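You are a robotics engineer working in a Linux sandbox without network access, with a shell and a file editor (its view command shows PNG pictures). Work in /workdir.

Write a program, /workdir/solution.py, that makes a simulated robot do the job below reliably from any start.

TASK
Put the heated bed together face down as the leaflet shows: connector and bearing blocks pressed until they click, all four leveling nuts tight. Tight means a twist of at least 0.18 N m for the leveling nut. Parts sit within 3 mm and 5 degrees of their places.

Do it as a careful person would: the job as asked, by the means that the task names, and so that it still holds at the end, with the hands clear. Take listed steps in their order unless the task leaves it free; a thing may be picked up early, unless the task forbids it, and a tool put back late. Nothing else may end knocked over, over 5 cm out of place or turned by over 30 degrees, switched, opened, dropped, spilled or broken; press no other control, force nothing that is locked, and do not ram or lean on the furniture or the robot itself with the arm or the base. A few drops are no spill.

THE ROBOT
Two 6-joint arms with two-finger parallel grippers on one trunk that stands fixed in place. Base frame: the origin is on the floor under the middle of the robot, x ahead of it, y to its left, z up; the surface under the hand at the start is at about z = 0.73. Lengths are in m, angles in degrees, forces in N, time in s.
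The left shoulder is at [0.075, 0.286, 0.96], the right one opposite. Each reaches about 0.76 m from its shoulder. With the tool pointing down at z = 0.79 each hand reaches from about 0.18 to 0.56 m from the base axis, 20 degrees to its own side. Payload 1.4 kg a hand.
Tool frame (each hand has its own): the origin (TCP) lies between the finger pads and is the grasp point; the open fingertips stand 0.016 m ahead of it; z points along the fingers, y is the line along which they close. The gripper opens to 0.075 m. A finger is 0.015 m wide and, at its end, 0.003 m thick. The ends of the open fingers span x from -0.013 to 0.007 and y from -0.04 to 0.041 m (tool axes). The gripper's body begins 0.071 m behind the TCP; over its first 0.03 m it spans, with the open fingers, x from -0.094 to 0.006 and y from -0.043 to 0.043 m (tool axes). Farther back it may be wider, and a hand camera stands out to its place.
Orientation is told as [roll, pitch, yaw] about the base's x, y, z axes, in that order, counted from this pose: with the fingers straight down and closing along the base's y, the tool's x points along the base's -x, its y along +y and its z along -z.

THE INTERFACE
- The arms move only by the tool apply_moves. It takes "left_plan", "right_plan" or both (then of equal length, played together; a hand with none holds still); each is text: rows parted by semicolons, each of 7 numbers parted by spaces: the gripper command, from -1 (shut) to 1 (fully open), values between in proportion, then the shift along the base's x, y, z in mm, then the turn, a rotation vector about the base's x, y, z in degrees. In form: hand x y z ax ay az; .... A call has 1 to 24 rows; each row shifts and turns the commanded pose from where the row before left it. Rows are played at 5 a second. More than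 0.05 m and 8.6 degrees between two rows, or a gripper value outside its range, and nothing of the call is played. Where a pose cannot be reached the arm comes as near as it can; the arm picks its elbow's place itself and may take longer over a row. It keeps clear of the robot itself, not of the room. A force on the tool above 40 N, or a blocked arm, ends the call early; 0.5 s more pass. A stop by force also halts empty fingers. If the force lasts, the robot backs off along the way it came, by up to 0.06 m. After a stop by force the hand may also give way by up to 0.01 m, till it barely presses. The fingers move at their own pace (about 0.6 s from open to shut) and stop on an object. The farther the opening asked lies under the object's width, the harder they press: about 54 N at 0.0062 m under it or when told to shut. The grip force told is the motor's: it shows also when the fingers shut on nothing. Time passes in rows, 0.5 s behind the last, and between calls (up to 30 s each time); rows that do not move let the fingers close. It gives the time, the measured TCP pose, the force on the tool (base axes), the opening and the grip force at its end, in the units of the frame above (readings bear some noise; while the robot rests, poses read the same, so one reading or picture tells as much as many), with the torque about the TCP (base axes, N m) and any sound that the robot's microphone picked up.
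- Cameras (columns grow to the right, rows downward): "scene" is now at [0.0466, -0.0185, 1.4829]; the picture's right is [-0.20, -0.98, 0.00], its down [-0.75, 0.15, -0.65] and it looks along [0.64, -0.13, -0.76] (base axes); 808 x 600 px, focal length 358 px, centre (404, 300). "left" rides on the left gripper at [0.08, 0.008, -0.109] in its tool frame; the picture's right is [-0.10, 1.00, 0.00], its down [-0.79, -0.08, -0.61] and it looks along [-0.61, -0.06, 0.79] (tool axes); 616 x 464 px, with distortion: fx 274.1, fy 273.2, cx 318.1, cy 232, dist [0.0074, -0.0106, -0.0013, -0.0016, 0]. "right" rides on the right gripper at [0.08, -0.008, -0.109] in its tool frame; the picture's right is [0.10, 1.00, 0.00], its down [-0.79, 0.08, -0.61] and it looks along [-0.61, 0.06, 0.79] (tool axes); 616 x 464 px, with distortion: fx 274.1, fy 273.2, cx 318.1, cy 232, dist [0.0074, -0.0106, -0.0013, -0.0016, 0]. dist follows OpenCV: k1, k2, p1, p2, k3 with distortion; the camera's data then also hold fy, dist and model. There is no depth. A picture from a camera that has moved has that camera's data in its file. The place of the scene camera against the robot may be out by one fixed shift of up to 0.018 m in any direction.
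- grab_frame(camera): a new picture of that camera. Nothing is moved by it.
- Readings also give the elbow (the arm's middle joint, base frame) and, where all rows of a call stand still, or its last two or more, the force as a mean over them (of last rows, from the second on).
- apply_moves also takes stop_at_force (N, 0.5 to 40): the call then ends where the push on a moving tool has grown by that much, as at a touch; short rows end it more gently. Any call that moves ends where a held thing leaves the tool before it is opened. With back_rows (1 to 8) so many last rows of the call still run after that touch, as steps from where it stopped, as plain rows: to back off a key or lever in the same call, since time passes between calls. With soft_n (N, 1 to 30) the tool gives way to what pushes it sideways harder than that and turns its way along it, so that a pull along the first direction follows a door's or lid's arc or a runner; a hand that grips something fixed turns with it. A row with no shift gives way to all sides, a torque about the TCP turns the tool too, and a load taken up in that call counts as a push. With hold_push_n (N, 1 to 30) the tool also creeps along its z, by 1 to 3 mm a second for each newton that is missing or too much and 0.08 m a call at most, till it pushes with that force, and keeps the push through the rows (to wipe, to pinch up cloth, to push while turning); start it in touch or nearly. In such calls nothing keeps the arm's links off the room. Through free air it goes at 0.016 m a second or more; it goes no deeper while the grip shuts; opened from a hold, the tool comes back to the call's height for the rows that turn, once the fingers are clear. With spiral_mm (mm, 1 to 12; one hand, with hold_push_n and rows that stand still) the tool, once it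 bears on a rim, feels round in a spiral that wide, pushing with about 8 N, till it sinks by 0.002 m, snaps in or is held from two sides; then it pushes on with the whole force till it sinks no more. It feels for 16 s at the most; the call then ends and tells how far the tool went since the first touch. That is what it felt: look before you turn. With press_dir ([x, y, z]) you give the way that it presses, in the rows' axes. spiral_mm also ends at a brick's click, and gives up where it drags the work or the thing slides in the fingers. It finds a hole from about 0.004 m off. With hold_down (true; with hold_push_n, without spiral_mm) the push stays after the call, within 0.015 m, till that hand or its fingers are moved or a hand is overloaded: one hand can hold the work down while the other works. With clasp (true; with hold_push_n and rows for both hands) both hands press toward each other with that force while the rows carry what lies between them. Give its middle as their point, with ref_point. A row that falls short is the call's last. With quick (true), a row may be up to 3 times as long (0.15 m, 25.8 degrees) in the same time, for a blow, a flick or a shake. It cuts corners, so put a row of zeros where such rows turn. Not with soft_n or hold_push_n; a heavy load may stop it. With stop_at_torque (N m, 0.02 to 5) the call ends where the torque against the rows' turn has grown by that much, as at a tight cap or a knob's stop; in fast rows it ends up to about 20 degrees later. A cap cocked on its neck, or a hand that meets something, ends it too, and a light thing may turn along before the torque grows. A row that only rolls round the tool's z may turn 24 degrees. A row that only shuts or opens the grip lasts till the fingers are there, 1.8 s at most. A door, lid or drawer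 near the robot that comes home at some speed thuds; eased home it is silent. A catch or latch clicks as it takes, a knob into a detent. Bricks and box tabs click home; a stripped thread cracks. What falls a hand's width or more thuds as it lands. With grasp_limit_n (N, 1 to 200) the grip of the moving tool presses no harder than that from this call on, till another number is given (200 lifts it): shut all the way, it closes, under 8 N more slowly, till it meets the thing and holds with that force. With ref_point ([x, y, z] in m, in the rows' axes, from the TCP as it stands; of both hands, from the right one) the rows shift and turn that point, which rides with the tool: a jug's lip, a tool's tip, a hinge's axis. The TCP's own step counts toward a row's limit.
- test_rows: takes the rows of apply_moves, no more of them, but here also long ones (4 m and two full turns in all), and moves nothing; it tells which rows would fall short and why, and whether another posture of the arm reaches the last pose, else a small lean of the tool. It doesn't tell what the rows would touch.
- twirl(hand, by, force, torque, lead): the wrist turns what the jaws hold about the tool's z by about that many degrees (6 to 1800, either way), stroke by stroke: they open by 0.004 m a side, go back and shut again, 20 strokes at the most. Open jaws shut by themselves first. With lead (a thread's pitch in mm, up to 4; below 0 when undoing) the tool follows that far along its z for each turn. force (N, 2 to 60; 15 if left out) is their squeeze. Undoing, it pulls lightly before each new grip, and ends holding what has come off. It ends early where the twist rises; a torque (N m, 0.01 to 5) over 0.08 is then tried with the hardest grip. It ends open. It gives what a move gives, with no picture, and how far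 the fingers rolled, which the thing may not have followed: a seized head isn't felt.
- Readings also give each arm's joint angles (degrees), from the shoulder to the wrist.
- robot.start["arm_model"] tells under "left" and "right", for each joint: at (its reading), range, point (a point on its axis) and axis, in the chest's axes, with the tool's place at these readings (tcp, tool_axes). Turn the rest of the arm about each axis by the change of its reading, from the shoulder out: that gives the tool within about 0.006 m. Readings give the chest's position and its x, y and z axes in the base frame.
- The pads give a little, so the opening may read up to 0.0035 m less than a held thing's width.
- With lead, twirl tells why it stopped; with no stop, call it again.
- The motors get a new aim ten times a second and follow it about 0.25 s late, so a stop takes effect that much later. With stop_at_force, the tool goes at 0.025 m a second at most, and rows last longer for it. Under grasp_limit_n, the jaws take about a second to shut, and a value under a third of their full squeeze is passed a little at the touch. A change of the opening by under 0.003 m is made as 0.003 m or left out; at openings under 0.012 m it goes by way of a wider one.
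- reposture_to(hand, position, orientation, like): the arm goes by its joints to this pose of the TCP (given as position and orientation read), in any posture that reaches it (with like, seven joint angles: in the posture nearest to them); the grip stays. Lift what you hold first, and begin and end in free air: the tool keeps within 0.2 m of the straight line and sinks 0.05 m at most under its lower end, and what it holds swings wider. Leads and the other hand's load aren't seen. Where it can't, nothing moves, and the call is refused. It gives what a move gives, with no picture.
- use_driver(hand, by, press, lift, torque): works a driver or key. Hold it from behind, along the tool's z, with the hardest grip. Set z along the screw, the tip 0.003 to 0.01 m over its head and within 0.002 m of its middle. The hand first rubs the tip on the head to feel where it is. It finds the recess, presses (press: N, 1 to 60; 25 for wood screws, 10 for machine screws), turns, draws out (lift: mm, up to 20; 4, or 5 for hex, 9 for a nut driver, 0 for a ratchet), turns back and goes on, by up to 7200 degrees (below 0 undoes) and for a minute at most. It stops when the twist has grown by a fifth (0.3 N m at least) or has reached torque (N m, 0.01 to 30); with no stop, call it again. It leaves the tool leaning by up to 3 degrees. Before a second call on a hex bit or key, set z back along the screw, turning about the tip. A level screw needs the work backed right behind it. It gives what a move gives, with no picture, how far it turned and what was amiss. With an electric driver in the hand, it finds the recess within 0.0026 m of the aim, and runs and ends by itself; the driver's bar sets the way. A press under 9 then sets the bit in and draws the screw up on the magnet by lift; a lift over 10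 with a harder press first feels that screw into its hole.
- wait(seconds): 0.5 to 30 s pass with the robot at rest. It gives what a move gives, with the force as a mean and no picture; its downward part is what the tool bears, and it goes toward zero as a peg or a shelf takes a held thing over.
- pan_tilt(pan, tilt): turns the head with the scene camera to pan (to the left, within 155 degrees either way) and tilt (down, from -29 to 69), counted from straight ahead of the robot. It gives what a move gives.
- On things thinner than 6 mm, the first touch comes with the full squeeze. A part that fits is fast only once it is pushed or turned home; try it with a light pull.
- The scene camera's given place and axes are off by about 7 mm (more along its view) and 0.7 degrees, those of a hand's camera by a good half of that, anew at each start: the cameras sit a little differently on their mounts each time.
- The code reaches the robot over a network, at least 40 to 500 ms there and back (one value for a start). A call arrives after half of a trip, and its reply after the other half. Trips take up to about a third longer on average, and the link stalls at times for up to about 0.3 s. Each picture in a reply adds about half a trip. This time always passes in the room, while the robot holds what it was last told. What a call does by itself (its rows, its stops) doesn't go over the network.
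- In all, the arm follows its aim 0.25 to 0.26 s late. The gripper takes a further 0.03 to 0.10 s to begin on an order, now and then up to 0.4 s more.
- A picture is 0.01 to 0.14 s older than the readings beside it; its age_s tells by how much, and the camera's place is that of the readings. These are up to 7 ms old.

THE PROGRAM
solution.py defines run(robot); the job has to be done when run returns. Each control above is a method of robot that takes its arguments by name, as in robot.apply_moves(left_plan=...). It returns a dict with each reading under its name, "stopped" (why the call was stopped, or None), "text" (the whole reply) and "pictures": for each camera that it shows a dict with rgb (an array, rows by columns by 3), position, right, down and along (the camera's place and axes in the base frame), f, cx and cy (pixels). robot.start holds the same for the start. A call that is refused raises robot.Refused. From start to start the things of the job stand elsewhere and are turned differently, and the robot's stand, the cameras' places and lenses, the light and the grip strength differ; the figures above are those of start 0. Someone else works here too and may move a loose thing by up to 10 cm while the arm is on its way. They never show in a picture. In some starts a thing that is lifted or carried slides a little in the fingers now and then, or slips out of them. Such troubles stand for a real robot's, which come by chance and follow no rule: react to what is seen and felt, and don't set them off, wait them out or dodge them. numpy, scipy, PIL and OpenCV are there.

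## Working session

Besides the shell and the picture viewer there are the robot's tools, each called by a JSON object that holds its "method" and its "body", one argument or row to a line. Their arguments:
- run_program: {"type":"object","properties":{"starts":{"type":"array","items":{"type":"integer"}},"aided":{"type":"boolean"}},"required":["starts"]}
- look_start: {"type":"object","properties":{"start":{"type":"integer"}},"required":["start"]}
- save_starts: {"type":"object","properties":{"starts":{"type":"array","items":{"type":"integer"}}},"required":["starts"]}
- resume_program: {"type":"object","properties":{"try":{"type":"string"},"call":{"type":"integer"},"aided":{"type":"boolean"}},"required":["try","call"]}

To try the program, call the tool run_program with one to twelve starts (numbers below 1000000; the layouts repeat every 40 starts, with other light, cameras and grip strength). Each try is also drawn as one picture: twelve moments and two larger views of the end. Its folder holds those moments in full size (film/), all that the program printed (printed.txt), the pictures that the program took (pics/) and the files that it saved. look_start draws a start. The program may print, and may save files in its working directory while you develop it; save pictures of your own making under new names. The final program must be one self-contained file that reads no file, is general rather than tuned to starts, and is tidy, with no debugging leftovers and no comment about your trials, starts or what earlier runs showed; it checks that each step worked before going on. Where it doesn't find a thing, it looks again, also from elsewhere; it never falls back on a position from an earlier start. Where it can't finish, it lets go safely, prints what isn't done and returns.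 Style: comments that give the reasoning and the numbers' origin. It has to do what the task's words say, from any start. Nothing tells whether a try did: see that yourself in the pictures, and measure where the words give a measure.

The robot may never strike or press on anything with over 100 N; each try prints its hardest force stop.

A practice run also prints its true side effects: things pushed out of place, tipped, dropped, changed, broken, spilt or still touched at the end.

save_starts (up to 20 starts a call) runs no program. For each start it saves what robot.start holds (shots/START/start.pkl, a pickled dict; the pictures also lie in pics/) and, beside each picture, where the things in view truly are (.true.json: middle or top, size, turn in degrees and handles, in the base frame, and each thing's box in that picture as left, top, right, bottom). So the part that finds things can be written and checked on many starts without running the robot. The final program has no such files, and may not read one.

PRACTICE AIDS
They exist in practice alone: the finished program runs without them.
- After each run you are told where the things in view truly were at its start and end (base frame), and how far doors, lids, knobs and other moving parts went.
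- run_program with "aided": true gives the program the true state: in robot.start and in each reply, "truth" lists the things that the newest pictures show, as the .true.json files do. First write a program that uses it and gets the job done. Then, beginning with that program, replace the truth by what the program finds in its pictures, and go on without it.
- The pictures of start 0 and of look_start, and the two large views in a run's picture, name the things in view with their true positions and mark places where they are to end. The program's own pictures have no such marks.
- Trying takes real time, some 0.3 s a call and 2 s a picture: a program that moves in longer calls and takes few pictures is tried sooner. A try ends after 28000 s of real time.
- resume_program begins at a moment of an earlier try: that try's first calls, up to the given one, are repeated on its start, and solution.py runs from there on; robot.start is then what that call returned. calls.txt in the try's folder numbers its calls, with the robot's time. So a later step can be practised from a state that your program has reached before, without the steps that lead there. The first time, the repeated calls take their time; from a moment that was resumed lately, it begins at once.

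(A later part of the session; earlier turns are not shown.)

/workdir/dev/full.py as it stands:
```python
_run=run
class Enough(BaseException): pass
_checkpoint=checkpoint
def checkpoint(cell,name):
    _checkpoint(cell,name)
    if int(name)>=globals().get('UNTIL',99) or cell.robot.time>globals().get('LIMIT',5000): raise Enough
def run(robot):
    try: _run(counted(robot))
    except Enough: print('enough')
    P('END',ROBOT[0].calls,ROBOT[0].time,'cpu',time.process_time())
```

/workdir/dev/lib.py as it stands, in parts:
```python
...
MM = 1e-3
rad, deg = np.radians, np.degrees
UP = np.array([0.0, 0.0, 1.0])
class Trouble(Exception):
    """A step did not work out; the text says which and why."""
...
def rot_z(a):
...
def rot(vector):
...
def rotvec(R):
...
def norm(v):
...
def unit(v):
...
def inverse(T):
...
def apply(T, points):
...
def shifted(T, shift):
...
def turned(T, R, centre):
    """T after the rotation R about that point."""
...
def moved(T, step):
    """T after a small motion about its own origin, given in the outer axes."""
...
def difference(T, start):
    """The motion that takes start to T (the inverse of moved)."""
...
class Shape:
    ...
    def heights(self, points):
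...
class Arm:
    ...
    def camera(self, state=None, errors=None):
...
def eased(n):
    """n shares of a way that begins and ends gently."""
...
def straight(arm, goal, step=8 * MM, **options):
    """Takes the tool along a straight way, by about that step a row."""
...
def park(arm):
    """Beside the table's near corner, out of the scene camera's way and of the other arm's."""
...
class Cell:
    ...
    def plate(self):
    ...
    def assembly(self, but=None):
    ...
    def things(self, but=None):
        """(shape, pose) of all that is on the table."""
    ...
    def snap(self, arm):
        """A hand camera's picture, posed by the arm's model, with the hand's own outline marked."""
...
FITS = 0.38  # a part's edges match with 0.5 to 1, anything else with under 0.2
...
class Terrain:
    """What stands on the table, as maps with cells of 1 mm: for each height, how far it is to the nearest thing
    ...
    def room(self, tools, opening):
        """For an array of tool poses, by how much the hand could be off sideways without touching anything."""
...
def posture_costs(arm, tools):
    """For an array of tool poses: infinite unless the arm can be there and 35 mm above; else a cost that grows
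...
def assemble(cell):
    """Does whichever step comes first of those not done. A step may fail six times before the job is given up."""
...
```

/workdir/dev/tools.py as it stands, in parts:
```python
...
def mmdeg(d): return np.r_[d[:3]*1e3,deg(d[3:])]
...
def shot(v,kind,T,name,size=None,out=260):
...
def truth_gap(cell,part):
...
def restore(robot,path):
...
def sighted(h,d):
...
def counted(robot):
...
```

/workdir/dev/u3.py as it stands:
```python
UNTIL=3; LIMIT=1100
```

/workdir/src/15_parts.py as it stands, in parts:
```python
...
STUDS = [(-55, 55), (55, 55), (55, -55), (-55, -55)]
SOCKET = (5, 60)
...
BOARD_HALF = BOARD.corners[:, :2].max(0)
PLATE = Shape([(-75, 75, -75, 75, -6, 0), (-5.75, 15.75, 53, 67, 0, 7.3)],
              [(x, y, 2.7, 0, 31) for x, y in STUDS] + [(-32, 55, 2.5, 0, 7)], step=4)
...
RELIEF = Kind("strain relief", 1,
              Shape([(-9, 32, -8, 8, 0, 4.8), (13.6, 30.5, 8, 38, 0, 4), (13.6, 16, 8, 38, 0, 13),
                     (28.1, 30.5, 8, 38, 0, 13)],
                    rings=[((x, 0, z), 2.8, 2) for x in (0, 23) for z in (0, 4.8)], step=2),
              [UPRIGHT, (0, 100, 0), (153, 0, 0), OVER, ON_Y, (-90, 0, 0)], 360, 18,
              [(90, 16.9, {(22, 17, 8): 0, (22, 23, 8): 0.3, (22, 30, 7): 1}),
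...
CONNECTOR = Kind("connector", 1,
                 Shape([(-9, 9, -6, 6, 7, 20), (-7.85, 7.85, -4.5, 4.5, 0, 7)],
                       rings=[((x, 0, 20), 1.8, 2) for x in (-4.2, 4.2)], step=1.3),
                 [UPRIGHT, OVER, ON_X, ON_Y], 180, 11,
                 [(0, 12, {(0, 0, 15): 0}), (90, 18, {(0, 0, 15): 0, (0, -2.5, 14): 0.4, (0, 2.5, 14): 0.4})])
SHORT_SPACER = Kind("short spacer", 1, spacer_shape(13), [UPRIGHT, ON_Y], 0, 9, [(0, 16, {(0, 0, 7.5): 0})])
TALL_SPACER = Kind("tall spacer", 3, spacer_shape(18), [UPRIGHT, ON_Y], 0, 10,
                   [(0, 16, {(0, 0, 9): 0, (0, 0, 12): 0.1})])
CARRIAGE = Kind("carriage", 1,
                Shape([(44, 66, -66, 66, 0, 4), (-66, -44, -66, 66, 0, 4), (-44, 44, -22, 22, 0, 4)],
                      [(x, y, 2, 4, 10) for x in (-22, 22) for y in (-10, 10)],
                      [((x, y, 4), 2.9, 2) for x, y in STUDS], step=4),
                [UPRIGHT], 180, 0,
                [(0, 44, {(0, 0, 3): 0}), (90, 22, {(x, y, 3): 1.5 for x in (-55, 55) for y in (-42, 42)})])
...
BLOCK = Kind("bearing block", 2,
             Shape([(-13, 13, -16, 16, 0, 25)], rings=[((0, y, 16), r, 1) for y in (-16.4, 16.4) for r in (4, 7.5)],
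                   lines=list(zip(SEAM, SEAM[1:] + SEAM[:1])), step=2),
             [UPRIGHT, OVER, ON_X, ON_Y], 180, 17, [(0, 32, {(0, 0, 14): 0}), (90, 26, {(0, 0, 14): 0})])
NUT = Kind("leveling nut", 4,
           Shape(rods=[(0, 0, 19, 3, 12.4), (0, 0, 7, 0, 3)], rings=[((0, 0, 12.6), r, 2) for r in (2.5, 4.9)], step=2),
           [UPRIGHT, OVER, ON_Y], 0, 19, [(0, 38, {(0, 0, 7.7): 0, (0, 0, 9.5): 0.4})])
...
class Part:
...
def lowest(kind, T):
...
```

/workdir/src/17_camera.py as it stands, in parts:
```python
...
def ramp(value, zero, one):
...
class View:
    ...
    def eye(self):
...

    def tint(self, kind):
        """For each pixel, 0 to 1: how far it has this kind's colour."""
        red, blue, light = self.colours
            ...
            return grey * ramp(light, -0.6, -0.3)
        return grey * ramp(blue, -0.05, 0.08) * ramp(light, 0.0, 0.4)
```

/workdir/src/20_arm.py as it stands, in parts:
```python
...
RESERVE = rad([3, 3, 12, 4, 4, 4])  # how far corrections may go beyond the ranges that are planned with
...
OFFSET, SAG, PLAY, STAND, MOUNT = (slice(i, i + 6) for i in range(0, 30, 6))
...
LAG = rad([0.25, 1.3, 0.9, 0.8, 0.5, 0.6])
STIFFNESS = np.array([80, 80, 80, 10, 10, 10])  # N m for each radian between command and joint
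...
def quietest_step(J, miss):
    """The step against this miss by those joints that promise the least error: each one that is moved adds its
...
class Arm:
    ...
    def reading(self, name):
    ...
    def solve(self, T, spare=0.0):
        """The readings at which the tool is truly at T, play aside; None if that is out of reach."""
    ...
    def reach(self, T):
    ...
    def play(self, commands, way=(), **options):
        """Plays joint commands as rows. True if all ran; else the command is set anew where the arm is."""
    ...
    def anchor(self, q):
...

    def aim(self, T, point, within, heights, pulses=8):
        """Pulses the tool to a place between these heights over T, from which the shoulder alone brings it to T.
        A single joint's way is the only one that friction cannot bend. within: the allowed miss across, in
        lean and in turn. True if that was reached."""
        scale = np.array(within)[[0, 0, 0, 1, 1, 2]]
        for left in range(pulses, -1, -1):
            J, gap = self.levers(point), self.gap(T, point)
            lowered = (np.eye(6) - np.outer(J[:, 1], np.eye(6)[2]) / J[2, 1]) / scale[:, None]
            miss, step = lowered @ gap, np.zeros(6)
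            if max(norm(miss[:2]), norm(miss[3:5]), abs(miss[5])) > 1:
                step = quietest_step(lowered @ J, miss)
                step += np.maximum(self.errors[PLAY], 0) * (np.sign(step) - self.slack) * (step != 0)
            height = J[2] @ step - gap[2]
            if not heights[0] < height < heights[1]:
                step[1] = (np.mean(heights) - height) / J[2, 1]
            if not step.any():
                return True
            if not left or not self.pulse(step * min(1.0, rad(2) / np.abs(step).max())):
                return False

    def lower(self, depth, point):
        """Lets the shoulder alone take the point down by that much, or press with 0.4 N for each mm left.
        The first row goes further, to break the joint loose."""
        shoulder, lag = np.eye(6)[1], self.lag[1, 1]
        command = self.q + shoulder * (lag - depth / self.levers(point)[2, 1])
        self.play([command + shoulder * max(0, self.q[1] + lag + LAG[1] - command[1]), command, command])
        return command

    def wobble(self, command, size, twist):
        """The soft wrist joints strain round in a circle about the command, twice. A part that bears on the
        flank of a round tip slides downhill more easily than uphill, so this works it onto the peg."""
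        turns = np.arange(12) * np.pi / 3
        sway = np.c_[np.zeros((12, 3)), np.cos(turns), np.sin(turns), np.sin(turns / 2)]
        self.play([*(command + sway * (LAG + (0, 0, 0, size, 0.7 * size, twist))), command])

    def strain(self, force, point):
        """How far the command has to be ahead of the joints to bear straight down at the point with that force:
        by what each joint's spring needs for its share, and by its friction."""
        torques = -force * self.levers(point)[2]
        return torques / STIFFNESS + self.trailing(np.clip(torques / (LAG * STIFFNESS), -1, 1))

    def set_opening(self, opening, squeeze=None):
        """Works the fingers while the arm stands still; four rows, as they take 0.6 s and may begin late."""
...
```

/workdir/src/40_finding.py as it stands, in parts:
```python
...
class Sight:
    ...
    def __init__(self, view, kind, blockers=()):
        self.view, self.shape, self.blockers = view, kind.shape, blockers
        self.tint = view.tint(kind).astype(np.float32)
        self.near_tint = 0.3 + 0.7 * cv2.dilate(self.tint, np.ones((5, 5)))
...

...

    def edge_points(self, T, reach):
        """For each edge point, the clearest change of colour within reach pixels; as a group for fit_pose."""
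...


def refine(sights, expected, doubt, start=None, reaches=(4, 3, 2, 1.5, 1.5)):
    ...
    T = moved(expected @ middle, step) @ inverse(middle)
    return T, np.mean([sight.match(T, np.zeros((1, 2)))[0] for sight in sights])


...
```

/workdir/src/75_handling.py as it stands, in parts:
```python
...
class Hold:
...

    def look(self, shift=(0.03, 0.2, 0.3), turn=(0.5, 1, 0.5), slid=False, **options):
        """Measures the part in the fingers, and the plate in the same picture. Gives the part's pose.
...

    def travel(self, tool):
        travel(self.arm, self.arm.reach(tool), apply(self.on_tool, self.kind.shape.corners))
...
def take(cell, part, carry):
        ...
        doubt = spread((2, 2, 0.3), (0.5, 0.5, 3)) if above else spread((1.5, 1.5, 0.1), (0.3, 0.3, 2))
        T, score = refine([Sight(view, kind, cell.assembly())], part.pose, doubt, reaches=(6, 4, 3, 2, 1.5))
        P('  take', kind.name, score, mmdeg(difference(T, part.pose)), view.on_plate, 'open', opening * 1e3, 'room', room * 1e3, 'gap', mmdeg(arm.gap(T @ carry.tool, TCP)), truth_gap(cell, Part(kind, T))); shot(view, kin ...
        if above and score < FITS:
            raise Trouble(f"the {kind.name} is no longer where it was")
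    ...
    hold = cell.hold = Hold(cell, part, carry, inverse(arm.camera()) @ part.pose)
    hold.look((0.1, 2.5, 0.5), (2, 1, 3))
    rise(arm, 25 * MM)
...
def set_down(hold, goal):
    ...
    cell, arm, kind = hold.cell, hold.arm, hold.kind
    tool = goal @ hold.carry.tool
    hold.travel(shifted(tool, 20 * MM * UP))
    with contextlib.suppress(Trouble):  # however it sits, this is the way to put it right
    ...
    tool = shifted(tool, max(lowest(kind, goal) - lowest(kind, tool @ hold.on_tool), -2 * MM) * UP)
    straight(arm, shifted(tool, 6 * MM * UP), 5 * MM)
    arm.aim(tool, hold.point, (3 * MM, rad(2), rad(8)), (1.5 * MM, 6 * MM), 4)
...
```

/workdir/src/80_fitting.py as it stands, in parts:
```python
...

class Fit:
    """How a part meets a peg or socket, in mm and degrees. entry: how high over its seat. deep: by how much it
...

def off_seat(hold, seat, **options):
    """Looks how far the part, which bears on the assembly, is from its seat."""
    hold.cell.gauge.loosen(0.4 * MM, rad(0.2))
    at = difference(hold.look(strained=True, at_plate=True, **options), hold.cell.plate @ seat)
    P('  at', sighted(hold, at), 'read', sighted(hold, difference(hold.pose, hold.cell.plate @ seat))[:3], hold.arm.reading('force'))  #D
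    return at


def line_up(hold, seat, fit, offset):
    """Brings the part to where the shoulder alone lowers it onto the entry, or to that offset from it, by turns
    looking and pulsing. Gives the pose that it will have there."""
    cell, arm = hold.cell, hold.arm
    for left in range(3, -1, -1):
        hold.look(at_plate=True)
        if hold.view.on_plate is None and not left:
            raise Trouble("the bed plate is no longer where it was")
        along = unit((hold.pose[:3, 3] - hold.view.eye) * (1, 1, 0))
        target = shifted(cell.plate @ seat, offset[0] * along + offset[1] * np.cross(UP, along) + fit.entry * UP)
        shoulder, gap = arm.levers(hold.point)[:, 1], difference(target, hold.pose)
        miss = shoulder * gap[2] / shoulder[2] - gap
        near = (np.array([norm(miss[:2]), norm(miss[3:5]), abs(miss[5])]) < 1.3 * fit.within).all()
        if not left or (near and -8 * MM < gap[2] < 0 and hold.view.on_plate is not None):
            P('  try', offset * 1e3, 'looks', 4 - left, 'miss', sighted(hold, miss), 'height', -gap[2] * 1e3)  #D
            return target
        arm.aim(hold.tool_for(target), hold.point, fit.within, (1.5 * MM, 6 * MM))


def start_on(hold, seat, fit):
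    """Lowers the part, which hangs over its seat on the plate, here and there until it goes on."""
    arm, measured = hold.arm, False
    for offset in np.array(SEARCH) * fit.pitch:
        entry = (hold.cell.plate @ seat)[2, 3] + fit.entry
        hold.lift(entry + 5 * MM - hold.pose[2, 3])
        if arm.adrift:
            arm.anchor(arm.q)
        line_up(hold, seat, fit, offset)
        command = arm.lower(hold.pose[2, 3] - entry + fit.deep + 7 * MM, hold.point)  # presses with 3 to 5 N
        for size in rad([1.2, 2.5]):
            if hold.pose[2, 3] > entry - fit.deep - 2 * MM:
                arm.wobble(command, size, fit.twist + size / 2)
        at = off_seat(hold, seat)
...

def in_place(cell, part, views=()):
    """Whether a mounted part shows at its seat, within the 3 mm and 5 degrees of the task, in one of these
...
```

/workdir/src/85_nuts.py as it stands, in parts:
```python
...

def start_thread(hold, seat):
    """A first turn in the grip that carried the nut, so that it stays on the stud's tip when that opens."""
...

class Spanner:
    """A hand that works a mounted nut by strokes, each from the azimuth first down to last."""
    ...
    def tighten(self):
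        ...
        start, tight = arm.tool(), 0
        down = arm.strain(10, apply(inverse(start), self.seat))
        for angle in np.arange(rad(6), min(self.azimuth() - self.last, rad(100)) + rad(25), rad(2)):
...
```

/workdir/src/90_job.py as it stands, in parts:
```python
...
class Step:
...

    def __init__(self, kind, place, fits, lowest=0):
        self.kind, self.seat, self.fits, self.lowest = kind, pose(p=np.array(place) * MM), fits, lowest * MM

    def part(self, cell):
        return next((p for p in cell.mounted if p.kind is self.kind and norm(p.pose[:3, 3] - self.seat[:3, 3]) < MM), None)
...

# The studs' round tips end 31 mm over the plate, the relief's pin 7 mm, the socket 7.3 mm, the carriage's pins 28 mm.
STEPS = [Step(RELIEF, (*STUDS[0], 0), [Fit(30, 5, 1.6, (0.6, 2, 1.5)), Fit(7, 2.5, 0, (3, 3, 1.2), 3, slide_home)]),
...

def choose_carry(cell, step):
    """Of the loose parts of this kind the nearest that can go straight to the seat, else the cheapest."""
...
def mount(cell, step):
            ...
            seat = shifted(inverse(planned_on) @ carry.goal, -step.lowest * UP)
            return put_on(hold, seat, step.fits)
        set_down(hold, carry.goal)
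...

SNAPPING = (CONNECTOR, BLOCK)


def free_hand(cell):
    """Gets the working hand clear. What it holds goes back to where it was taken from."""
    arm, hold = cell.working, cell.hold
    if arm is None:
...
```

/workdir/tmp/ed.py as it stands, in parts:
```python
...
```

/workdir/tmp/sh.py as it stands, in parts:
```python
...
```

```bash
cd /workdir; cp -r src src_v2; python3 - <<'E'
import sys; sys.path.insert(0,'tmp')
from ed import *
sub('src/15_parts.py','(-5.75, 15.75, 53, 67, 0, 7.3)','(-5.4, 15.4, 53.1, 66.9, 0, 7)')
sub('src/15_parts.py','(-7.85, 7.85, -4.5, 4.5, 0, 7)','(-8, 8, -4.5, 4.5, 0, 7)')
sub('src/17_camera.py','''    def tint(self, kind):
        """For each pixel, 0 to 1: how far it has this kind's colour."""''','''    def tint(self, kind, shade=0.0):
        """For each pixel, 0 to 1: how far it has this kind's colour. shade: what white counts that is in the shade."""''')
sub('src/17_camera.py','''        return grey * ramp(blue, -0.05, 0.08) * ramp(light, 0.0, 0.4)''','''        return grey * ramp(blue, -0.05, 0.08) * np.maximum(ramp(light, 0.0, 0.4), shade * ramp(light, -1.2, -0.8))''')
sub('src/40_finding.py','self.tint = view.tint(kind).astype','self.tint = view.tint(kind, 0.8).astype')
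sub('src/40_finding.py','''    def edge_points(self, T, reach):''','''    def score(self, T):
        return self.match(T, np.zeros((1, 2)))[0]

    def edge_points(self, T, reach):''')
sub('src/40_finding.py','np.mean([sight.match(T, np.zeros((1, 2)))[0] for sight in sights])','np.mean([sight.score(T) for sight in sights])')

cut('src/20_arm.py','    def aim(self','    def set_opening','''    def aim(self, T, point, within, heights, pulses=8):
        """Pulses the tool to a place between these heights over T, from which the shoulder alone brings it to T.
        A single joint's way is the only one that friction cannot bend. within: the allowed miss across, in
        lean and in turn. Pulses cannot take a lean out; they are only kept from adding much to it."""
        scale = np.array(within)[[0, 0, 0, 1, 1, 2]]
        for _ in range(pulses):
            J, gap = self.levers(point), self.gap(T, point)
            lowered = (np.eye(6) - np.outer(J[:, 1], np.eye(6)[2]) / J[2, 1]) / scale[:, None]
            miss, step = lowered @ gap, np.zeros(6)
            if max(norm(miss[:2]), abs(miss[5])) > 1:
                miss[3:5] /= max(1.0, norm(miss[3:5]))
                step = quietest_step(lowered @ J, miss)
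                step += np.maximum(self.errors[PLAY], 0) * (np.sign(step) - self.slack) * (step != 0)
            height = J[2] @ step - gap[2]
            if not heights[0] < height < heights[1]:
                step[1] = (np.mean(heights) - height) / J[2, 1]
            P('aim', _, mmdeg(lowered @ gap * scale), 'h', -gap[2] * 1e3, 'step', (100 * deg(step)).round(), file='pulses')  #D
            if not step.any() or not self.pulse(step * min(1.0, rad(2) / np.abs(step).max())):
                return

    def lower(self, depth, point):
        """Lets the shoulder alone take the point down by that much, 4 mm a row, or press with 0.4 N for each mm
        left. On a short way one row goes further, to break the joint loose. Gives the last command."""
        shoulder, turn = np.eye(6)[1], -depth / self.levers(point)[2, 1]
        start, n = self.q + shoulder * self.lag[1, 1], int(abs(depth) / (4 * MM)) + 1
        self.play([start + shoulder * t for t in (*np.arange(1, n) * turn / n, max(turn, LAG[1]), turn, turn)])
        return start + shoulder * turn

    def wobble(self, command, size, twist):
        """The soft wrist joints strain round in a circle about the command, twice. A part that bears on the
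        flank of a round tip slides downhill more easily than uphill, so this works it onto the peg."""
        turns = np.arange(12) * np.pi / 3
        sway = np.c_[np.zeros((12, 3)), np.cos(turns), np.sin(turns), np.sin(turns / 2)]
        swaying = command + sway * (LAG + (0, 0, 0, size, 0.7 * size, twist))
        self.play([*swaying, command + np.eye(6)[5] * LAG[5], command])

    def spring(self, force, point):
        """How far each joint's command has to be ahead for its spring to bear its share of a force at the point."""
        return force @ self.levers(point)[:3] / STIFFNESS

    def strain(self, force, point):
        """The same for a joint at rest, whose friction has to be overcome as well."""
        ahead = self.spring(force, point)
        return ahead + self.trailing(np.clip(ahead / LAG, -1, 1))

''')
sub('src/85_nuts.py','arm.strain(10, apply','arm.strain(-10 * UP, apply')

cut('src/75_handling.py','    def look(self, shift','    def travel(self','''    def look(self, fresh=False, slid=False, **options):
        """Measures the part in the fingers, and the plate in the same picture. Gives the part's pose.
        fresh: the fingers have just shut on it. slid: it may have slid or swung, being carried or pressed."""
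        if not grips_it(self.arm, self.carry.width):
            raise Trouble(f"the {self.kind.name} has slipped out of the fingers")
        view = self.view = self.cell.look(self.arm, [(self.kind.shape, self.pose)], **options)
        sight, expected = Sight(view, self.kind, self.cell.assembly()), view.pose @ self.seen
        closing, pinch = view.tool[:3, 1], apply(expected, self.carry.point)
        level = unit(np.cross(closing, UP))
        axes = np.array([level, closing, np.cross(level, closing)]).T  # level between the pads, across them, up
        doubt = functools.partial(spread, axes=axes, lever=apply(expected, self.kind.shape.centre) - pinch)
        T, score = expected, sight.score(expected)
        if fresh:
            T, score = refine([sight], T, doubt((0.1, 2.5, 0.5), (2, 1, 3)), reaches=(8, 6, 4, 3, 2, 1.5))
        else:  # what lies behind the part draws its edges this way and that, so only a clear gain counts
            refit = refine([sight], T, doubt((0.05, 0.3, 0.4), (0.7, 1.5, 0.7)))
            T, score = refit if refit[1] > score + 0.05 else (T, score)
        if slid or score < FITS:
            starts = [shifted(turned(expected, rot(closing * swing), pinch), axes[:, 2] * slide)
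                      for swing in rad(np.arange(-28, 29, 7)) for slide in np.arange(-9, 6.1, 0.75) * MM]
            refit = refine([sight], max(starts, key=sight.score), doubt((0.1, 0.7, 1), (1, 4, 1)))
            P('   slid?', score, refit[1], mmdeg(difference(refit[0], T))) if refit[1] > score + 0.05 else 0  #D
            T, score = refit if refit[1] > score + 0.13 else (T, score)
        shot(view, self.kind, T, f'{score:.2f} {view.on_plate}')  #D
        P('   look', score, view.on_plate, 'S' * options.get('strained', 0), 'moved', mmdeg(np.kron(np.eye(2), axes.T) @ difference(T, expected)), truth_gap(self.cell, Part(self.kind, T)))  #D
        if score < 0.15:
            raise Trouble(f"the {self.kind.name} does not sit in the fingers as it should")
        self.seen, self.part.pose = inverse(view.pose) @ T, T
        if options.get("strained"):
            self.on_tool = self.on_tool @ inverse(expected) @ T
        else:
            self.on_tool = inverse(self.arm.tool()) @ T
        return T

    def correct(self, off, doubt):
        """A picture tells the part's distance from the camera only to some 1.5 mm. Touching something tells more:
        off is how far it was last seen from where it must be, doubt how well that is known in x, y and z (mm)."""
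        ray, weights = unit(self.part.centre - self.view.eye), np.array(doubt, float) ** -2
        slide = ray * np.clip(-(ray * weights) @ off / ((ray * weights) @ ray + 1.5 ** -2), -4 * MM, 4 * MM)
        self.part.pose = shifted(self.part.pose, slide)
        self.seen = inverse(self.view.pose) @ self.part.pose
        self.on_tool = shifted(self.on_tool, self.view.tool[:3, :3].T @ slide)
        P('   depth fix', slide @ ray * 1e3, slide * 1e3)  #D

''')
sub('src/75_handling.py','hold.look((0.1, 2.5, 0.5), (2, 1, 3))','hold.look(fresh=True)')
sub('src/75_handling.py','''        T, score = refine([Sight(view, kind, cell.assembly())], part.pose, doubt, reaches=(6, 4, 3, 2, 1.5))
''','''        sights = [Sight(view, kind, cell.assembly())]
        starts = [part.pose, *likely_poses(sights, [part.pose[:3, :3]], part.centre, 9 * MM, int(above))]
        T, score = max((refine(sights, start, doubt) for start in starts), key=lambda fit: fit[1])
''')
sub('src/75_handling.py','if above and score < FITS:','if above and score < 0.3:')
cut('src/75_handling.py','    tool = goal @ hold.carry.tool\n','    straight(arm, shifted(tool, 6','''    planned, terrain = goal @ hold.carry.tool, Terrain(cell.things())
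    hold.travel(shifted(planned, 20 * MM * UP))
    with contextlib.suppress(Trouble):  # however it sits, this is the way to put it right
        hold.look(slid=True)
    # If the part has swung in the fingers, the hand makes up for that as far as it has room.
    swing = rotvec(hold.tool_for(goal)[:3, :3] @ planned[:3, :3].T)
    for share in (1, 0.6, 0.3, 0):
        tool = turned(planned, rot(share * swing), goal[:3, 3])
        tool = shifted(tool, (lowest(kind, goal) - lowest(kind, tool @ hold.on_tool)) * UP)
        if hold.suits(tool, terrain):
            break
''')
sub('src/75_handling.py','''    def look(self, fresh''','''    def suits(self, tool, terrain):
        """Whether the hand reaches that pose and has room there."""
        return self.arm.solve(tool, -RESERVE) is not None and terrain.room([tool], self.carry.width)[0] > -MM

    def look(self, fresh''')

cut('src/80_fitting.py','class Fit:','def in_place','''def off_seat(hold, seat, **options):
    """Looks how far the part, which bears on the assembly, is from its seat."""
    hold.cell.gauge.loosen(0.4 * MM, rad(0.2))
    at = difference(hold.look(strained=True, at_plate=True, **options), hold.cell.plate @ seat)
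    P('  at', sighted(hold, at), 'read', sighted(hold, difference(hold.pose, hold.cell.plate @ seat))[:3], hold.arm.reading('force'))  #D
    return at


def line_up(hold, entry, within):
    """Brings the part to where the shoulder alone lowers it to the entry, a pose on the plate, by turns looking
    and pulsing. within: the allowed miss across (mm), in lean and in turn (degrees). Gives how high it hangs."""
    cell, arm, within = hold.cell, hold.arm, np.r_[within[0] * MM, rad(within[1:])]
    short = (cell.plate @ entry)[2, 3] + 5 * MM - hold.pose[2, 3]
    if short > 2 * MM:
        hold.lift(short)
    if arm.adrift:
        arm.anchor(arm.q)
    for left in range(3, -1, -1):
        hold.look(at_plate=True)
        if hold.view.on_plate is None and not left:
            raise Trouble("the bed plate is no longer where it was")
        target = cell.plate @ entry
        tool = hold.tool_for(target)
        if left == 3 and not hold.suits(tool, Terrain(cell.things())):
            raise Trouble(f"the {hold.kind.name} has shifted too far in the fingers")
        shoulder, gap = arm.levers(hold.point)[:, 1], difference(target, hold.pose)
        miss = shoulder * gap[2] / shoulder[2] - gap
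        near = np.array([norm(miss[:2]), norm(miss[3:5]), abs(miss[5])]) < 1.3 * within
        if not left or (near.all() and -8 * MM < gap[2] < 0 and hold.view.on_plate is not None):
            P('  try', hold.arm.reply['time'], 'looks', 4 - left, 'miss', sighted(hold, miss), 'height', -gap[2] * 1e3)  #D
            return -gap[2]
        if left > 1 and (not near[1] or norm(miss[:2]) > 8 * MM):
            straight(arm, hold.tool_for(moved(target, shoulder * 7 * MM / shoulder[2])), 5 * MM)
        arm.aim(tool, hold.point, within, (1.5 * MM, 6 * MM), 6)


def start_on(hold, seat, entry, deep, pitch, within, twist=0):
    """Lowers the part here and there over its seat, and yields each time that it has gone on. All in mm and degrees.
    entry: how high over its seat it meets the peg. deep: how far it has sunk from there once it has found the way.
    pitch: the step of the search. within: as in line_up. twist: of the wobble."""
    arm, entry, deep = hold.arm, entry * MM, deep * MM
    along = hold.cell.plate[:3, :3].T @ unit((hold.pose[:3, 3] - hold.view.eye) * (1, 1, 0))
    for i, (ahead, aside) in enumerate(np.array(SEARCH) * pitch * MM):
        height = line_up(hold, shifted(seat, ahead * along + aside * np.cross(UP, along) + entry * UP), within)
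        command = arm.lower(height + deep + 7 * MM, hold.point)  # presses with 3 to 5 N
        for size in rad([1.2, 2.5]):
            if hold.pose[2, 3] > (hold.cell.plate @ seat)[2, 3] + entry - deep - 2 * MM:
                arm.wobble(command, size, rad(twist) + size / 2)
        at = off_seat(hold, seat)
        if norm(at[:2]) < 5 * MM and at[2] < entry - deep:
            hold.correct(at[:3], (0.8, 0.8, np.inf))
            yield
        elif norm(at[:2]) < 5 * MM and i == 0:
            hold.correct(at[:3] - entry * UP, (np.inf, np.inf, 1))
    raise Trouble(f"the {hold.kind.name} does not go on")


def slide_home(hold, seat):
    """Down the stud, 12 mm at a time, and at last 3 mm more than is left, which presses with about 2 N."""
    height = hold.part.pose[2, 3] - (hold.cell.plate @ seat)[2, 3]
    while height > 14 * MM:
        hold.lift(-12 * MM)
        height = min(off_seat(hold, seat, slid=True)[2], height - 6 * MM)
    hold.lift(-height - 3 * MM)


def press(arm, point):
    """Bears straight down at a point of the tool, harder and harder until there is a snap. True if there was one.
    Beyond some 30 N the robot takes the arm for blocked, and ends the push by itself."""
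    start, heard, command = arm.q, len(arm.sounds), arm.q
    for force in range(8, 44, 7):
        command = start + arm.strain(-force * UP, point)
        going = arm.play([start + arm.strain((3 - force) * UP, point), command, command])
        P('  press', force, going, arm.reading('force'), deg(arm.q - start), arm.sounds[heard:])  #D
        if not going or arm.sounds[heard:]:
            break
    if not arm.adrift:
        arm.play([arm.q + share * (command - arm.q) for share in (0.6, 0.3, 0)])
    return bool({"snap", "click"} & set(arm.sounds[heard:]))


# The studs' round tips end 31 mm over the plate and bear from about 29.5 mm; the relief's pin and the socket are
# 7 mm high, the carriage's pins 6 mm.

def fit_relief(hold, seat):
    """Onto the stud, then turned about that until the second hole meets its pin."""
    next(start_on(hold, seat, 29.5, 5, 1.6, (0.6, 2, 1.5)))
    next(start_on(hold, seat, 7, 3, 0, (3, 3, 1.2), 3))
    slide_home(hold, seat)


def fit_spacer(hold, seat):
    next(start_on(hold, seat, 29.5 - seat[2, 3] / MM, 5, 1.6, (0.6, 2, 30)))
    slide_home(hold, seat)


def fit_carriage(hold, seat):
    next(start_on(hold, seat, 12, 4, 1.2, (0.6, 1.5, 0.5)))
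    slide_home(hold, seat)


def fit_block(hold, seat):
    hold.arm.set_opening(0, HARDEST)
    for _ in start_on(hold, seat, 6, 2, 1, (0.5, 1.5, 1.5), 1):
        if press(hold.arm, hold.point):
            return
        off_seat(hold, seat, slid=True)


def fit_connector(hold, seat):
    """The plug (16 x 9) has 0.4 mm to spare in the socket and no chamfer, so set down flat it only rests on the rim.
    Tipped, one corner dips 1 mm into the opening from anywhere within 3 mm. That corner is drawn into the
    socket's, where the plug sinks; then it is set upright and pressed."""
    cell, arm, tries = hold.cell, hold.arm, []
    arm.set_opening(0, HARDEST)
    terrain = Terrain(cell.things())
    for corner in np.array([(x, y, 0) for x in (-1, 1) for y in (-1, 1)]):
        tipped = pose(rot(rad([-9 * corner[1], 6 * corner[0], 0])), (corner * (5.2, 1.7, 0) + 6 * UP) * MM)
        entry = seat @ tipped @ pose(p=-corner * (8, 4.5, 0) * MM)
        tool = hold.tool_for(cell.plate @ entry)
        if hold.suits(shifted(tool, -4 * MM * UP), terrain):
            tries.append((min(posture_costs(arm, tool[None])[0], 99), entry, seat[:3, :3] @ unit(corner)))
    for _, entry, towards in sorted(tries, key=lambda t: t[0])[:3] * 2:
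        arm.lower(line_up(hold, entry, (0.9, 2, 1)) + 4 * MM, hold.point)
        touching, start = off_seat(hold, seat)[2], arm.q
        for side, down in ((2.5, 2), (4.5, 2.5), (3.5, 7)):  # N; the plate begins to slide at about 5 N
            arm.wobble(start + arm.strain(side * cell.plate[:3, :3] @ towards - down * UP, hold.point), 0, rad(2))
            off_seat(hold, seat)  #D
        at = off_seat(hold, seat, slid=True)
        if at[2] < max(touching - 2 * MM, 4 * MM) and norm(at[:2]) < 4 * MM:
            upright = [moved(arm.tool() @ pose(p=hold.point), -t * at * (0, 0, 0, 1, 1, 0)) for t in eased(6)]
            down = arm.spring(-6 * UP, hold.point)
            arm.glide([arm.reach(T @ pose(p=-hold.point)) + down for T in upright])
            off_seat(hold, seat, slid=True)  #D
            if press(arm, hold.point):
                return
    raise Trouble("the connector does not go in")


def put_on(hold, seat, fit):
    """Carries the part to its seat on the plate, fits it and lets go. Gives its entry among the mounted."""
    cell = hold.cell
    pegs = max(seat[2, 3] + 7 * MM, 31 * MM * (hold.kind is not CONNECTOR))
    hold.travel(hold.tool_for(shifted(cell.plate @ seat, (pegs - seat[2, 3] + 17 * MM) * UP)))
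    hold.look(slid=True, at_plate=True)
    if hold.view.on_plate is None:
        cell.gauge.loosen(2 * MM, rad(1))
    fit(hold, seat)
    part = Part(hold.kind, seat)
    cell.mounted.append(part)
    hold.let_go()
    cell.gauge.loosen(1 * MM, rad(0.5))
    return part


''')
sub('src/80_fitting.py','if left > 1 and (not near[1] or norm(miss[:2]) > 8 * MM):','if left > 1 and (not near[1] or norm(gap[:3]) > 12 * MM):')
cut('src/85_nuts.py','def start_thread','class Spanner','''def fit_nut(hold, seat):
    """Onto the stud's tip, and a first turn in the grip that carried it, so that it stays when that opens."""
    next(start_on(hold, seat, 8.5, 2.5, 1.6, (0.6, 1.5, 30)))
    arm, centre = hold.arm, (hold.cell.plate @ seat)[:3, 3]
    turns = -rad(np.arange(0, 46, 5))
    rooms = Terrain(hold.cell.things()).room([turned(arm.tool(), rot_z(a), centre) for a in turns], NUT_WIDTH)
    turn_about(arm, centre, turns[max(np.cumprod(rooms > MM).sum() - 1, 0)], 3 * MM)


''')
cut('src/90_job.py','    def __init__(self, kind, place, fits','    def part(self','''    def __init__(self, kind, place, fit, lowest=0):
        self.kind, self.seat, self.fit, self.lowest = kind, pose(p=np.array(place) * MM), fit, lowest * MM

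''')
cut('src/90_job.py',"# The studs' round tips end",'def choose_carry','''STEPS = [Step(RELIEF, (*STUDS[0], 0), fit_relief),
         Step(CONNECTOR, (*SOCKET, 0), fit_connector, -2),
         Step(SHORT_SPACER, (*STUDS[0], 5), fit_spacer),
         *(Step(TALL_SPACER, (*stud, 0), fit_spacer) for stud in STUDS[1:]),
         Step(CARRIAGE, (0, 0, 18), fit_carriage),
         *(Step(BLOCK, (x, 0, 22), fit_block, -2) for x in (-22, 22)),
         *(Step(NUT, (*stud, 22), fit_nut, 3) for stud in STUDS)]
SNAPPING = (CONNECTOR, BLOCK)


''')
sub('src/90_job.py','''

SNAPPING = (CONNECTOR, BLOCK)


def free_hand''','''

def free_hand''')
sub('src/90_job.py','step.fits','step.fit')
E
cat > tmp/q.py <<'E'
exec(open('/workdir/tmp/rl.py').read())
for run,lo,hi in (('025_start21',160,420),('025_start8',258,315)):
  for v in looks(run,lo,hi):
    if v.kind is CONNECTOR: print(v.call,v.name,round(float(Sight(v,v.kind).score(v.T)),2),end=' | ')
E
timeout 100 python3 -u tmp/q.py; python3 build.py tools full
```

```text
162 take 0.28 0.38 | 191 ex 0.58 0.76 | 198 take 0.46 0.74 | 202 take 0.17 0.67 | 205 0.18 0 0.71 | 208 0.38 44 0.31 | 217 ex 0.67 0.76 | 244 take 0.02 0.02 | 271 ex 0.06 0.07 | 274 ex 0.11 0.15 | 278 ex 0.71 0.75 | 283 take 0.49 0.72 | 286 take 0.35 0.64 | 290 0.14 38 0.58 | 293 0.18 71 0.58 | 304 ex 0.69 0.76 | 332 take 0.38 0.53 | 360 ex 0.68 0.78 | 365 take 0.51 0.71 | 368 take 0.45 0.68 | 371 0.18 39 0.61 | 374 0.16 73 0.62 | 385 ex 0.70 0.78 | 414 take 0.41 0.56 | 417 take 0.35 0.48 | 420 0.06 29 0.27 | 258 0.42 48 0.67 | 261 0.53 81 0.66 | 264 0.41 80 0.51 | 273 0.46 82 0.56 | 275 0.42 82 0.51 | 279 0.36 81 0.46 | 281 0.36 81 0.51 | 290 0.47 79 0.58 | 299 0.41 81 0.5 | 308 0.43 81 0.51 | 312 0.30 82 0.43 | 314 0.33 81 0.45 | built 2556 lines; long: [2132, 2250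, 2313, 2442]
```

```bash
cd /workdir; python3 - <<'E'
import sys; sys.path.insert(0,'tmp')
from ed import *
sub('src/80_fitting.py','''    hold.look(slid=True, at_plate=True)
    if hold.view.on_plate is None:
        cell.gauge.loosen(2 * MM, rad(1))
''','')
sub('src/80_fitting.py','        hold.look(at_plate=True)\n','        hold.look(slid=left == 3, at_plate=True)\n')
sub('src/80_fitting.py','hold.pose[:3, 3] - hold.view.eye) * (1, 1, 0))','hold.pose - arm.camera())[:3, 3] * (1, 1, 0))')
E
cat > dev/res.py <<'E'
def run(robot):
    global take_stock, Cell
    r=counted(robot); cell=restore(r,'/workdir/runs/'+FROM); real=take_stock; C=Cell
    def first(c):
        global take_stock; take_stock=real
    take_stock=first
    try:
        try: assemble(cell)
        except Trouble as t: print('stopped',t)
        for arm in cell.arms.values(): park(arm)
    except Enough: print('enough')
    P('END',r.calls,r.time,'cpu',time.process_time())
E
cat > res.sh <<'E'
#!/bin/bash
# res.sh 025_start8/c01_201.pkl UNTIL LIMIT
echo "FROM='$1'; UNTIL=${2:-99}; LIMIT=${3:-5000}" > /workdir/dev/opt.py; cd /workdir; python3 build.py tools full res opt
E
cat > lg.sh <<'E'
#!/bin/bash
grep -v "^   look\|^spots\|^examine\|^  take\|^  shut" /workdir/runs/$1/log.txt | cut -c1-${2:-200}
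E
chmod +x res.sh lg.sh
python3 - <<'E'
import sys; sys.path.insert(0,'/workdir/tmp')
from ed import *
sub('dev/full.py',"def checkpoint(cell,name):\n    _checkpoint(cell,name)\n","SEEN=[0]\ndef checkpoint(cell,name):\n    _checkpoint(cell,name); SEEN[0]+=1\n")
sub('dev/full.py',"if int(name)>=globals().get('UNTIL',99) or cell.robot.time>globals().get('LIMIT',5000)","if int(name)>=globals().get('UNTIL',99) or cell.robot.time>globals().get('LIMIT',5000)")
E
./res.sh 025_start8/c01_201.pkl 4 620
```

```text
built 2571 lines; long: [2129, 2247, 2310, 2439]
```

{"method": "resume_program", "body": {
  "try": "025_start8",
  "call": 201,
  "aided": true
}}

```text
start 8: the program ran to its end; ended at 681 s after 223 calls; force stops 0; side effects: none; picture: runs/026_start8/film.png
truly, at the start (base frame, m): heated bed plate middle [0.455, 0.05, 0.76], turned -90.0 degrees; strain relief middle [0.362, 0.24, 0.748], turned -4.0 degrees; tall bed spacer middle [0.256, 0.102, 0.739], turned -66.0 degrees; tall bed spacer middle [0.292, 0.153, 0.751], turned 81.0 degrees; short bed spacer middle [0.402, 0.436, 0.736], turned 50.0 degrees; tall bed spacer middle [0.33, 0.187, 0.751], turned -173.0 degrees; bed carriage middle [0.502, 0.265, 0.756], turned -90.0 degrees; heater connector middle [0.403, 0.301, 0.748], turned 112.0 degrees; linear bearing block middle [0.554, -0.057, 0.754], turned 113.0 degrees; linear bearing block middle [0.348, -0.206, 0.754], turned -113.0 degrees; leveling nut middle [0.504, -0.116, 0.748], turned 14.0 degrees; leveling nut middle [0.493, -0.264, 0.748], turned -154.0 degrees; leveling nut middle [0.291, -0.122, 0.748], turned -163.0 degrees; leveling nut middle [0.583, -0.259, 0.748], turned 112.0 degrees; green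 work board middle [0.44, 0.05, 0.74], turned -90.0 degrees; orange cloth middle [0.428, 0.566, 0.748], its own corners [[0.534, 0.589, 0.731], [0.427, 0.596, 0.731], [0.362, 0.496, 0.744], [0.47, 0.621, 0.732]], 25% lying open
truly, at the end (base frame, m): heated bed plate middle [0.425, 0.034, 0.76], turned -90.0 degrees; strain relief middle [0.495, 0.077, 0.755], turned -91.0 degrees; tall bed spacer middle [0.256, 0.102, 0.739], turned -66.0 degrees; tall bed spacer middle [0.292, 0.153, 0.751], turned 81.0 degrees; short bed spacer middle [0.402, 0.436, 0.736], turned 50.0 degrees; tall bed spacer middle [0.33, 0.187, 0.751], turned -173.0 degrees; bed carriage middle [0.502, 0.265, 0.756], turned -90.0 degrees; heater connector middle [0.371, -0.096, 0.752], turned 28.0 degrees; linear bearing block middle [0.554, -0.057, 0.754], turned 113.0 degrees; linear bearing block middle [0.348, -0.206, 0.754], turned -113.0 degrees; leveling nut middle [0.504, -0.116, 0.748], turned 14.0 degrees; leveling nut middle [0.493, -0.264, 0.748], turned -154.0 degrees; leveling nut middle [0.291, -0.122, 0.748], turned -163.0 degrees; leveling nut middle [0.583, -0.259, 0.748], turned 112.0 degrees; orange cloth middle [0.428, 0.566, 0.748], its own corners [[0.534, 0.589, 0.731], [0.427, 0.596, 0.731], [0.362, 0.496, 0.744], [0.47, 0.621, 0.732]], 25% lying open; green work board middle [0.44, 0.05, 0.74], turned -90.0 degrees
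enough
```

```bash
cd /workdir; cut -c1-200 runs/026_start8/log.txt | sed -n 18,90p; python3 tmp/sh.py 026_start8 258 400 1 6
```

```text
examine connector False 0.85 [379.1 -92.8 750.6] [379.5 -91.  751.2] tilt 0.23 #253 TRUE-mine [-0.4  0.2  0.8] tilt 0 yaw -0
===== 422.7 connector final cost 2.02 left from [379.5 -91.  751.2] 0.23 to [485.2  35.1 746. ] 0.0 tilts 18.19 18.0 [-0.  -4.2 27.8] 18.0 [-32.  55.  71.  40.   7.  33.]
  take connector 0.84 [ 1.9  1.5 -0.  -1.1 -0.6  1. ] None open 46.0 room 12.93 gap [  3.    3.8 -15.6  -0.8  -0.6   1.1] #257 TRUE-mine [-2.1 -1.4  0.8] tilt 0 yaw -1
  take connector 0.25 [ 0.5 -0.3 -0.  -0.  -0.1  3.7] 61 open 46.0 room 12.93 gap [-0.3 -0.  -1.3  0.1 -0.2  3.8] #264 TRUE-mine [-2.7 -1.1  0.8] tilt 0 yaw -5
  shut 17.2 18.0 34.3
   look 0.62 61  moved [ 0.3 -0.2  1.1 -0.1 -1.1 -0.5] #268 TRUE-mine [ 0.2 -0.7 -0. ] tilt 0 yaw 0
   look 0.61 81  moved [0. 0. 0. 0. 0. 0.] #272 TRUE-mine [-0.4 -0.3 -0.1] tilt 2 yaw 0
   look 0.45 60  moved [0. 0. 0. 0. 0. 0.] #279 TRUE-mine [-8.7 -0.2  0.2] tilt 7 yaw 0
   look 0.4 63  moved [0. 0. 0. 0. 0. 0.] #283 TRUE-mine [-8.3  0.3 -0.2] tilt 9 yaw -1
  try 474.7 looks 3 miss [ 0.2  0.1  0.   0.6 -0.3  0. ] height 2.84
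   look 0.42 85 S moved [0. 0. 0. 0. 0. 0.] #285 TRUE-mine [-0.2 -0.2  0.4] tilt 9 yaw -1
  at [ -3.7  -3.3   9.7  -4.5 -10.3   0. ] read [ 4.  -2.3  9.6] [-1.8, 1.8, 3.0]
   look 0.4 89 S moved [0. 0. 0. 0. 0. 0.] #287 TRUE-mine [-0.1 -0.4 -0.3] tilt 9 yaw -0
  at [ -5.1  -1.3   9.5  -3.8 -10.   -1.4] read [1.8 1.  8.7] [1.0, -1.9, 7.3]
   look 0.44 90 S moved [0. 0. 0. 0. 0. 0.] #289 TRUE-mine [-0.5  0.3 -0.1] tilt 8 yaw -0
  at [-7.2  1.   9.2 -3.4 -9.5 -1.3] read [-2.1  4.4  7.2] [0.4, -2.3, 8.9]
   look 0.44 90 S moved [0. 0. 0. 0. 0. 0.] #291 TRUE-mine [0.5 0.3 0. ] tilt 8 yaw -0
  at [-8.1  0.9  9.1 -3.5 -9.3 -1.4] read [-3.   4.8  6.8] [1.0, -2.0, 12.7]
   look 0.45 90 S moved [0. 0. 0. 0. 0. 0.] #292 TRUE-mine [-0.5  0.3  0. ] tilt 8 yaw -0
  at [-8.2  0.8  9.1 -3.5 -9.2 -1.3] read [-3.   4.8  6.8] [1.0, -2.0, 12.7]
   look 0.47 79  moved [0. 0. 0. 0. 0. 0.] #294 TRUE-mine [-11.   -0.9   0.5] tilt 7 yaw -0
   look 0.41 75  moved [0. 0. 0. 0. 0. 0.] #302 TRUE-mine [-11.2  -0.6   0.4] tilt 8 yaw -0
   look 0.47 76  moved [0. 0. 0. 0. 0. 0.] #304 TRUE-mine [-11.   -0.9   0.4] tilt 8 yaw -0
  try 500.5 looks 3 miss [-0.2  0.8  0.  -1.2  0.3 -0.1] height 3.27
   look 0.49 88 S moved [0. 0. 0. 0. 0. 0.] #306 TRUE-mine [ 0.1 -1.2  0. ] tilt 8 yaw -0
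  at [-7.5  3.1  9.1  4.6 -9.  -0. ] read [3.  3.1 8.8] [-3.6, 1.8, 2.7]
   look 0.49 88 S moved [0. 0. 0. 0. 0. 0.] #308 TRUE-mine [0.3 0.2 0.2] tilt 7 yaw -0
  at [-8.8  1.5  9.   4.3 -8.5 -0.3] read [-0.8 -1.   8.2] [0.1, 3.2, 5.7]
   look 0.59 76 S moved [0. 0. 0. 0. 0. 0.] #310 TRUE-mine [-10.7   0.5   0. ] tilt 4 yaw -0
  at [-16.8 -11.    1.    3.3  -4.9  -1.9] read [-18.5 -13.1   1.2] [-0.2, 1.4, 5.5]
   look 0.6 72 S moved [0. 0. 0. 0. 0. 0.] #312 TRUE-mine [-6.7  0.5 -0. ] tilt 3 yaw -0
  at [-20.7 -12.4   1.1   2.6  -4.8  -1.9] read [-19.1 -13.5   0.2] [-1.3, 0.9, 8.0]
   look 0.6 73 S moved [0. 0. 0. 0. 0. 0.] #313 TRUE-mine [-10.2   1.    0.1] tilt 3 yaw -0
  at [-17.2 -12.6   0.9   2.9  -4.8  -1.8] read [-19.1 -13.5   0.2] [-1.3, 0.9, 8.0]
   look 0.6 75  moved [0. 0. 0. 0. 0. 0.] #315 TRUE-mine [-10.9   0.6   0.4] tilt 3 yaw -0
   look 0.61 71  moved [0. 0. 0. 0. 0. 0.] #320 TRUE-mine [-10.5   0.1   0.8] tilt 12 yaw -1
   look 0.62 73  moved [0. 0. 0. 0. 0. 0.] #322 TRUE-mine [-11.1  -0.5   0.3] tilt 13 yaw -0
  try 523.9 looks 3 miss [-0.1 -1.1  0.  -0.2  0.5 -0. ] height 4.33
   look 0.64 83 S moved [0. 0. 0. 0. 0. 0.] #324 TRUE-mine [-0.5 -0.1  0.4] tilt 14 yaw -1
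  at [-13.3  -5.8   4.8  -7.9   8.3   0. ] read [-3.2 -3.7  4.6] [-3.3, 1.7, -0.2]
   look 0.65 84 S moved [0. 0. 0. 0. 0. 0.] #326 TRUE-mine [-0.2 -0.1  0.3] tilt 13 yaw -1
  at [-12.2   3.    3.9  -6.4   8.3  -0.8] read [-0.9  6.2  3.7] [-3.2, -0.1, 1.3]
   look 0.66 86 S moved [0. 0. 0. 0. 0. 0.] #328 TRUE-mine [-0.1 -0.6 -0.1] tilt 13 yaw -0
  at [-13.    6.7   3.3  -5.9   8.6  -0.9] read [-1.  10.1  2.8] [-4.9, -1.0, 1.0]
   look 0.64 86 S moved [0. 0. 0. 0. 0. 0.] #330 TRUE-mine [-0.1 -1.1  0.3] tilt 12 yaw -0
  at [-13.2   8.4   2.9  -5.3   8.7  -0.8] read [-1.6 11.8  1.5] [-3.7, -0.1, 10.1]
   look 0.65 86 S moved [0. 0. 0. 0. 0. 0.] #331 TRUE-mine [-0.1 -1.2  0.2] tilt 12 yaw -1
  at [-13.2   8.4   2.9  -5.3   8.7  -0.8] read [-1.6 11.8  1.5] [-3.7, -0.1, 10.1]
   look 0.65 77  moved [0. 0. 0. 0. 0. 0.] #333 TRUE-mine [-10.3  -1.1   0.8] tilt 13 yaw -1
   look 0.45 78  moved [0. 0. 0. 0. 0. 0.] #338 TRUE-mine [-10.2  -1.1  -0.1] tilt 9 yaw -0
   look 0.45 77  moved [0. 0. 0. 0. 0. 0.] #340 TRUE-mine [-9.7 -1.2  0.8] tilt 9 yaw -0
  try 547.0 looks 3 miss [ 0.4  0.5  0.  -0.6  0.7 -0.1] height 2.81
   look 0.45 87 S moved [0. 0. 0. 0. 0. 0.] #342 TRUE-mine [ 0.1 -1.2  0.7] tilt 9 yaw -0
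  at [-6.1 -3.9  9.5 -5.3 -9.3 -0.1] read [ 4.2 -2.1  9. ] [-3.3, 1.7, 3.7]
   look 0.44 89 S moved [0. 0. 0. 0. 0. 0.] #344 TRUE-mine [ 0.4 -0.5 -0.1] tilt 8 yaw -0
  at [-7.8 -1.8  9.3 -4.6 -8.9 -1.4] read [1.2 0.6 7.9] [0.4, -1.0, 8.2]
   look 0.49 90 S moved [0. 0. 0. 0. 0. 0.] #346 TRUE-mine [ 0.3 -1.   0.1] tilt 8 yaw -0
  at [-10.2   0.4   9.   -4.4  -8.4  -1.4] read [-3.1  3.1  7.1] [1.1, -3.2, 7.7]
   look 0.63 93 S moved [0. 0. 0. 0. 0. 0.] #348 TRUE-mine [ 0.1 -0.7 -0.1] tilt 4 yaw -0
  at [-24.   12.2   1.2  -2.4  -5.5  -1.4] read [-15.9  13.9  -0.5] [-0.8, -0.9, 12.7]
   look 0.64 93 S moved [0. 0. 0. 0. 0. 0.] #349 TRUE-mine [ 0.2 -0.9 -0.1] tilt 4 yaw -0
  at [-24.1  12.5   1.2  -2.3  -5.5  -1.4] read [-15.9  13.9  -0.5] [-0.8, -0.9, 12.7]
   look 0.61 80  moved [0. 0. 0. 0. 0. 0.] #351 TRUE-mine [-9.5 -0.3 -0.2] tilt 3 yaw 0
   look 0.39 43  moved [0. 0. 0. 0. 0. 0.] #357 TRUE-mine [-10.4  -0.6   0.4] tilt 7 yaw -0
   look 0.48 76  moved [0. 0. 0. 0. 0. 0.] #360 TRUE-mine [-10.4  -0.1   0. ] tilt 8 yaw -0
  try 572.4 looks 3 miss [-0.1  0.1  0.  -1.   1.1 -0.3] height 3.58
   look 0.49 77 S moved [0. 0. 0. 0. 0. 0.] #362 TRUE-mine [-9.7 -0.5 -0. ] tilt 7 yaw -0
  at [ 3.1  2.4  9.2  5.  -8.2 -0.3] read [3.2 2.4 8.9] [-3.4, 0.8, 3.3]
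   look 0.46 88 S moved [0. 0. 0. 0. 0. 0.] #364 TRUE-mine [-0.  -0.2  0.1] tilt 7 yaw 0
  at [-8.6  0.9  9.   4.5 -7.7 -0.5] read [-0.7 -2.2  8.1] [-0.8, 1.4, 4.1]
   look 0.6 73 S moved [0. 0. 0. 0. 0. 0.] #366 TRUE-mine [-10.   -0.3  -0.1] tilt 4 yaw -0
  at [-15.6 -10.2   1.2   3.1  -4.5  -2. ] read [-17.5 -13.4   0.8] [-0.9, 1.3, 5.0]
   look 0.58 74 S moved [0. 0. 0. 0. 0. 0.] #368 TRUE-mine [-10.5   0.4   0.1] tilt 3 yaw -0
```

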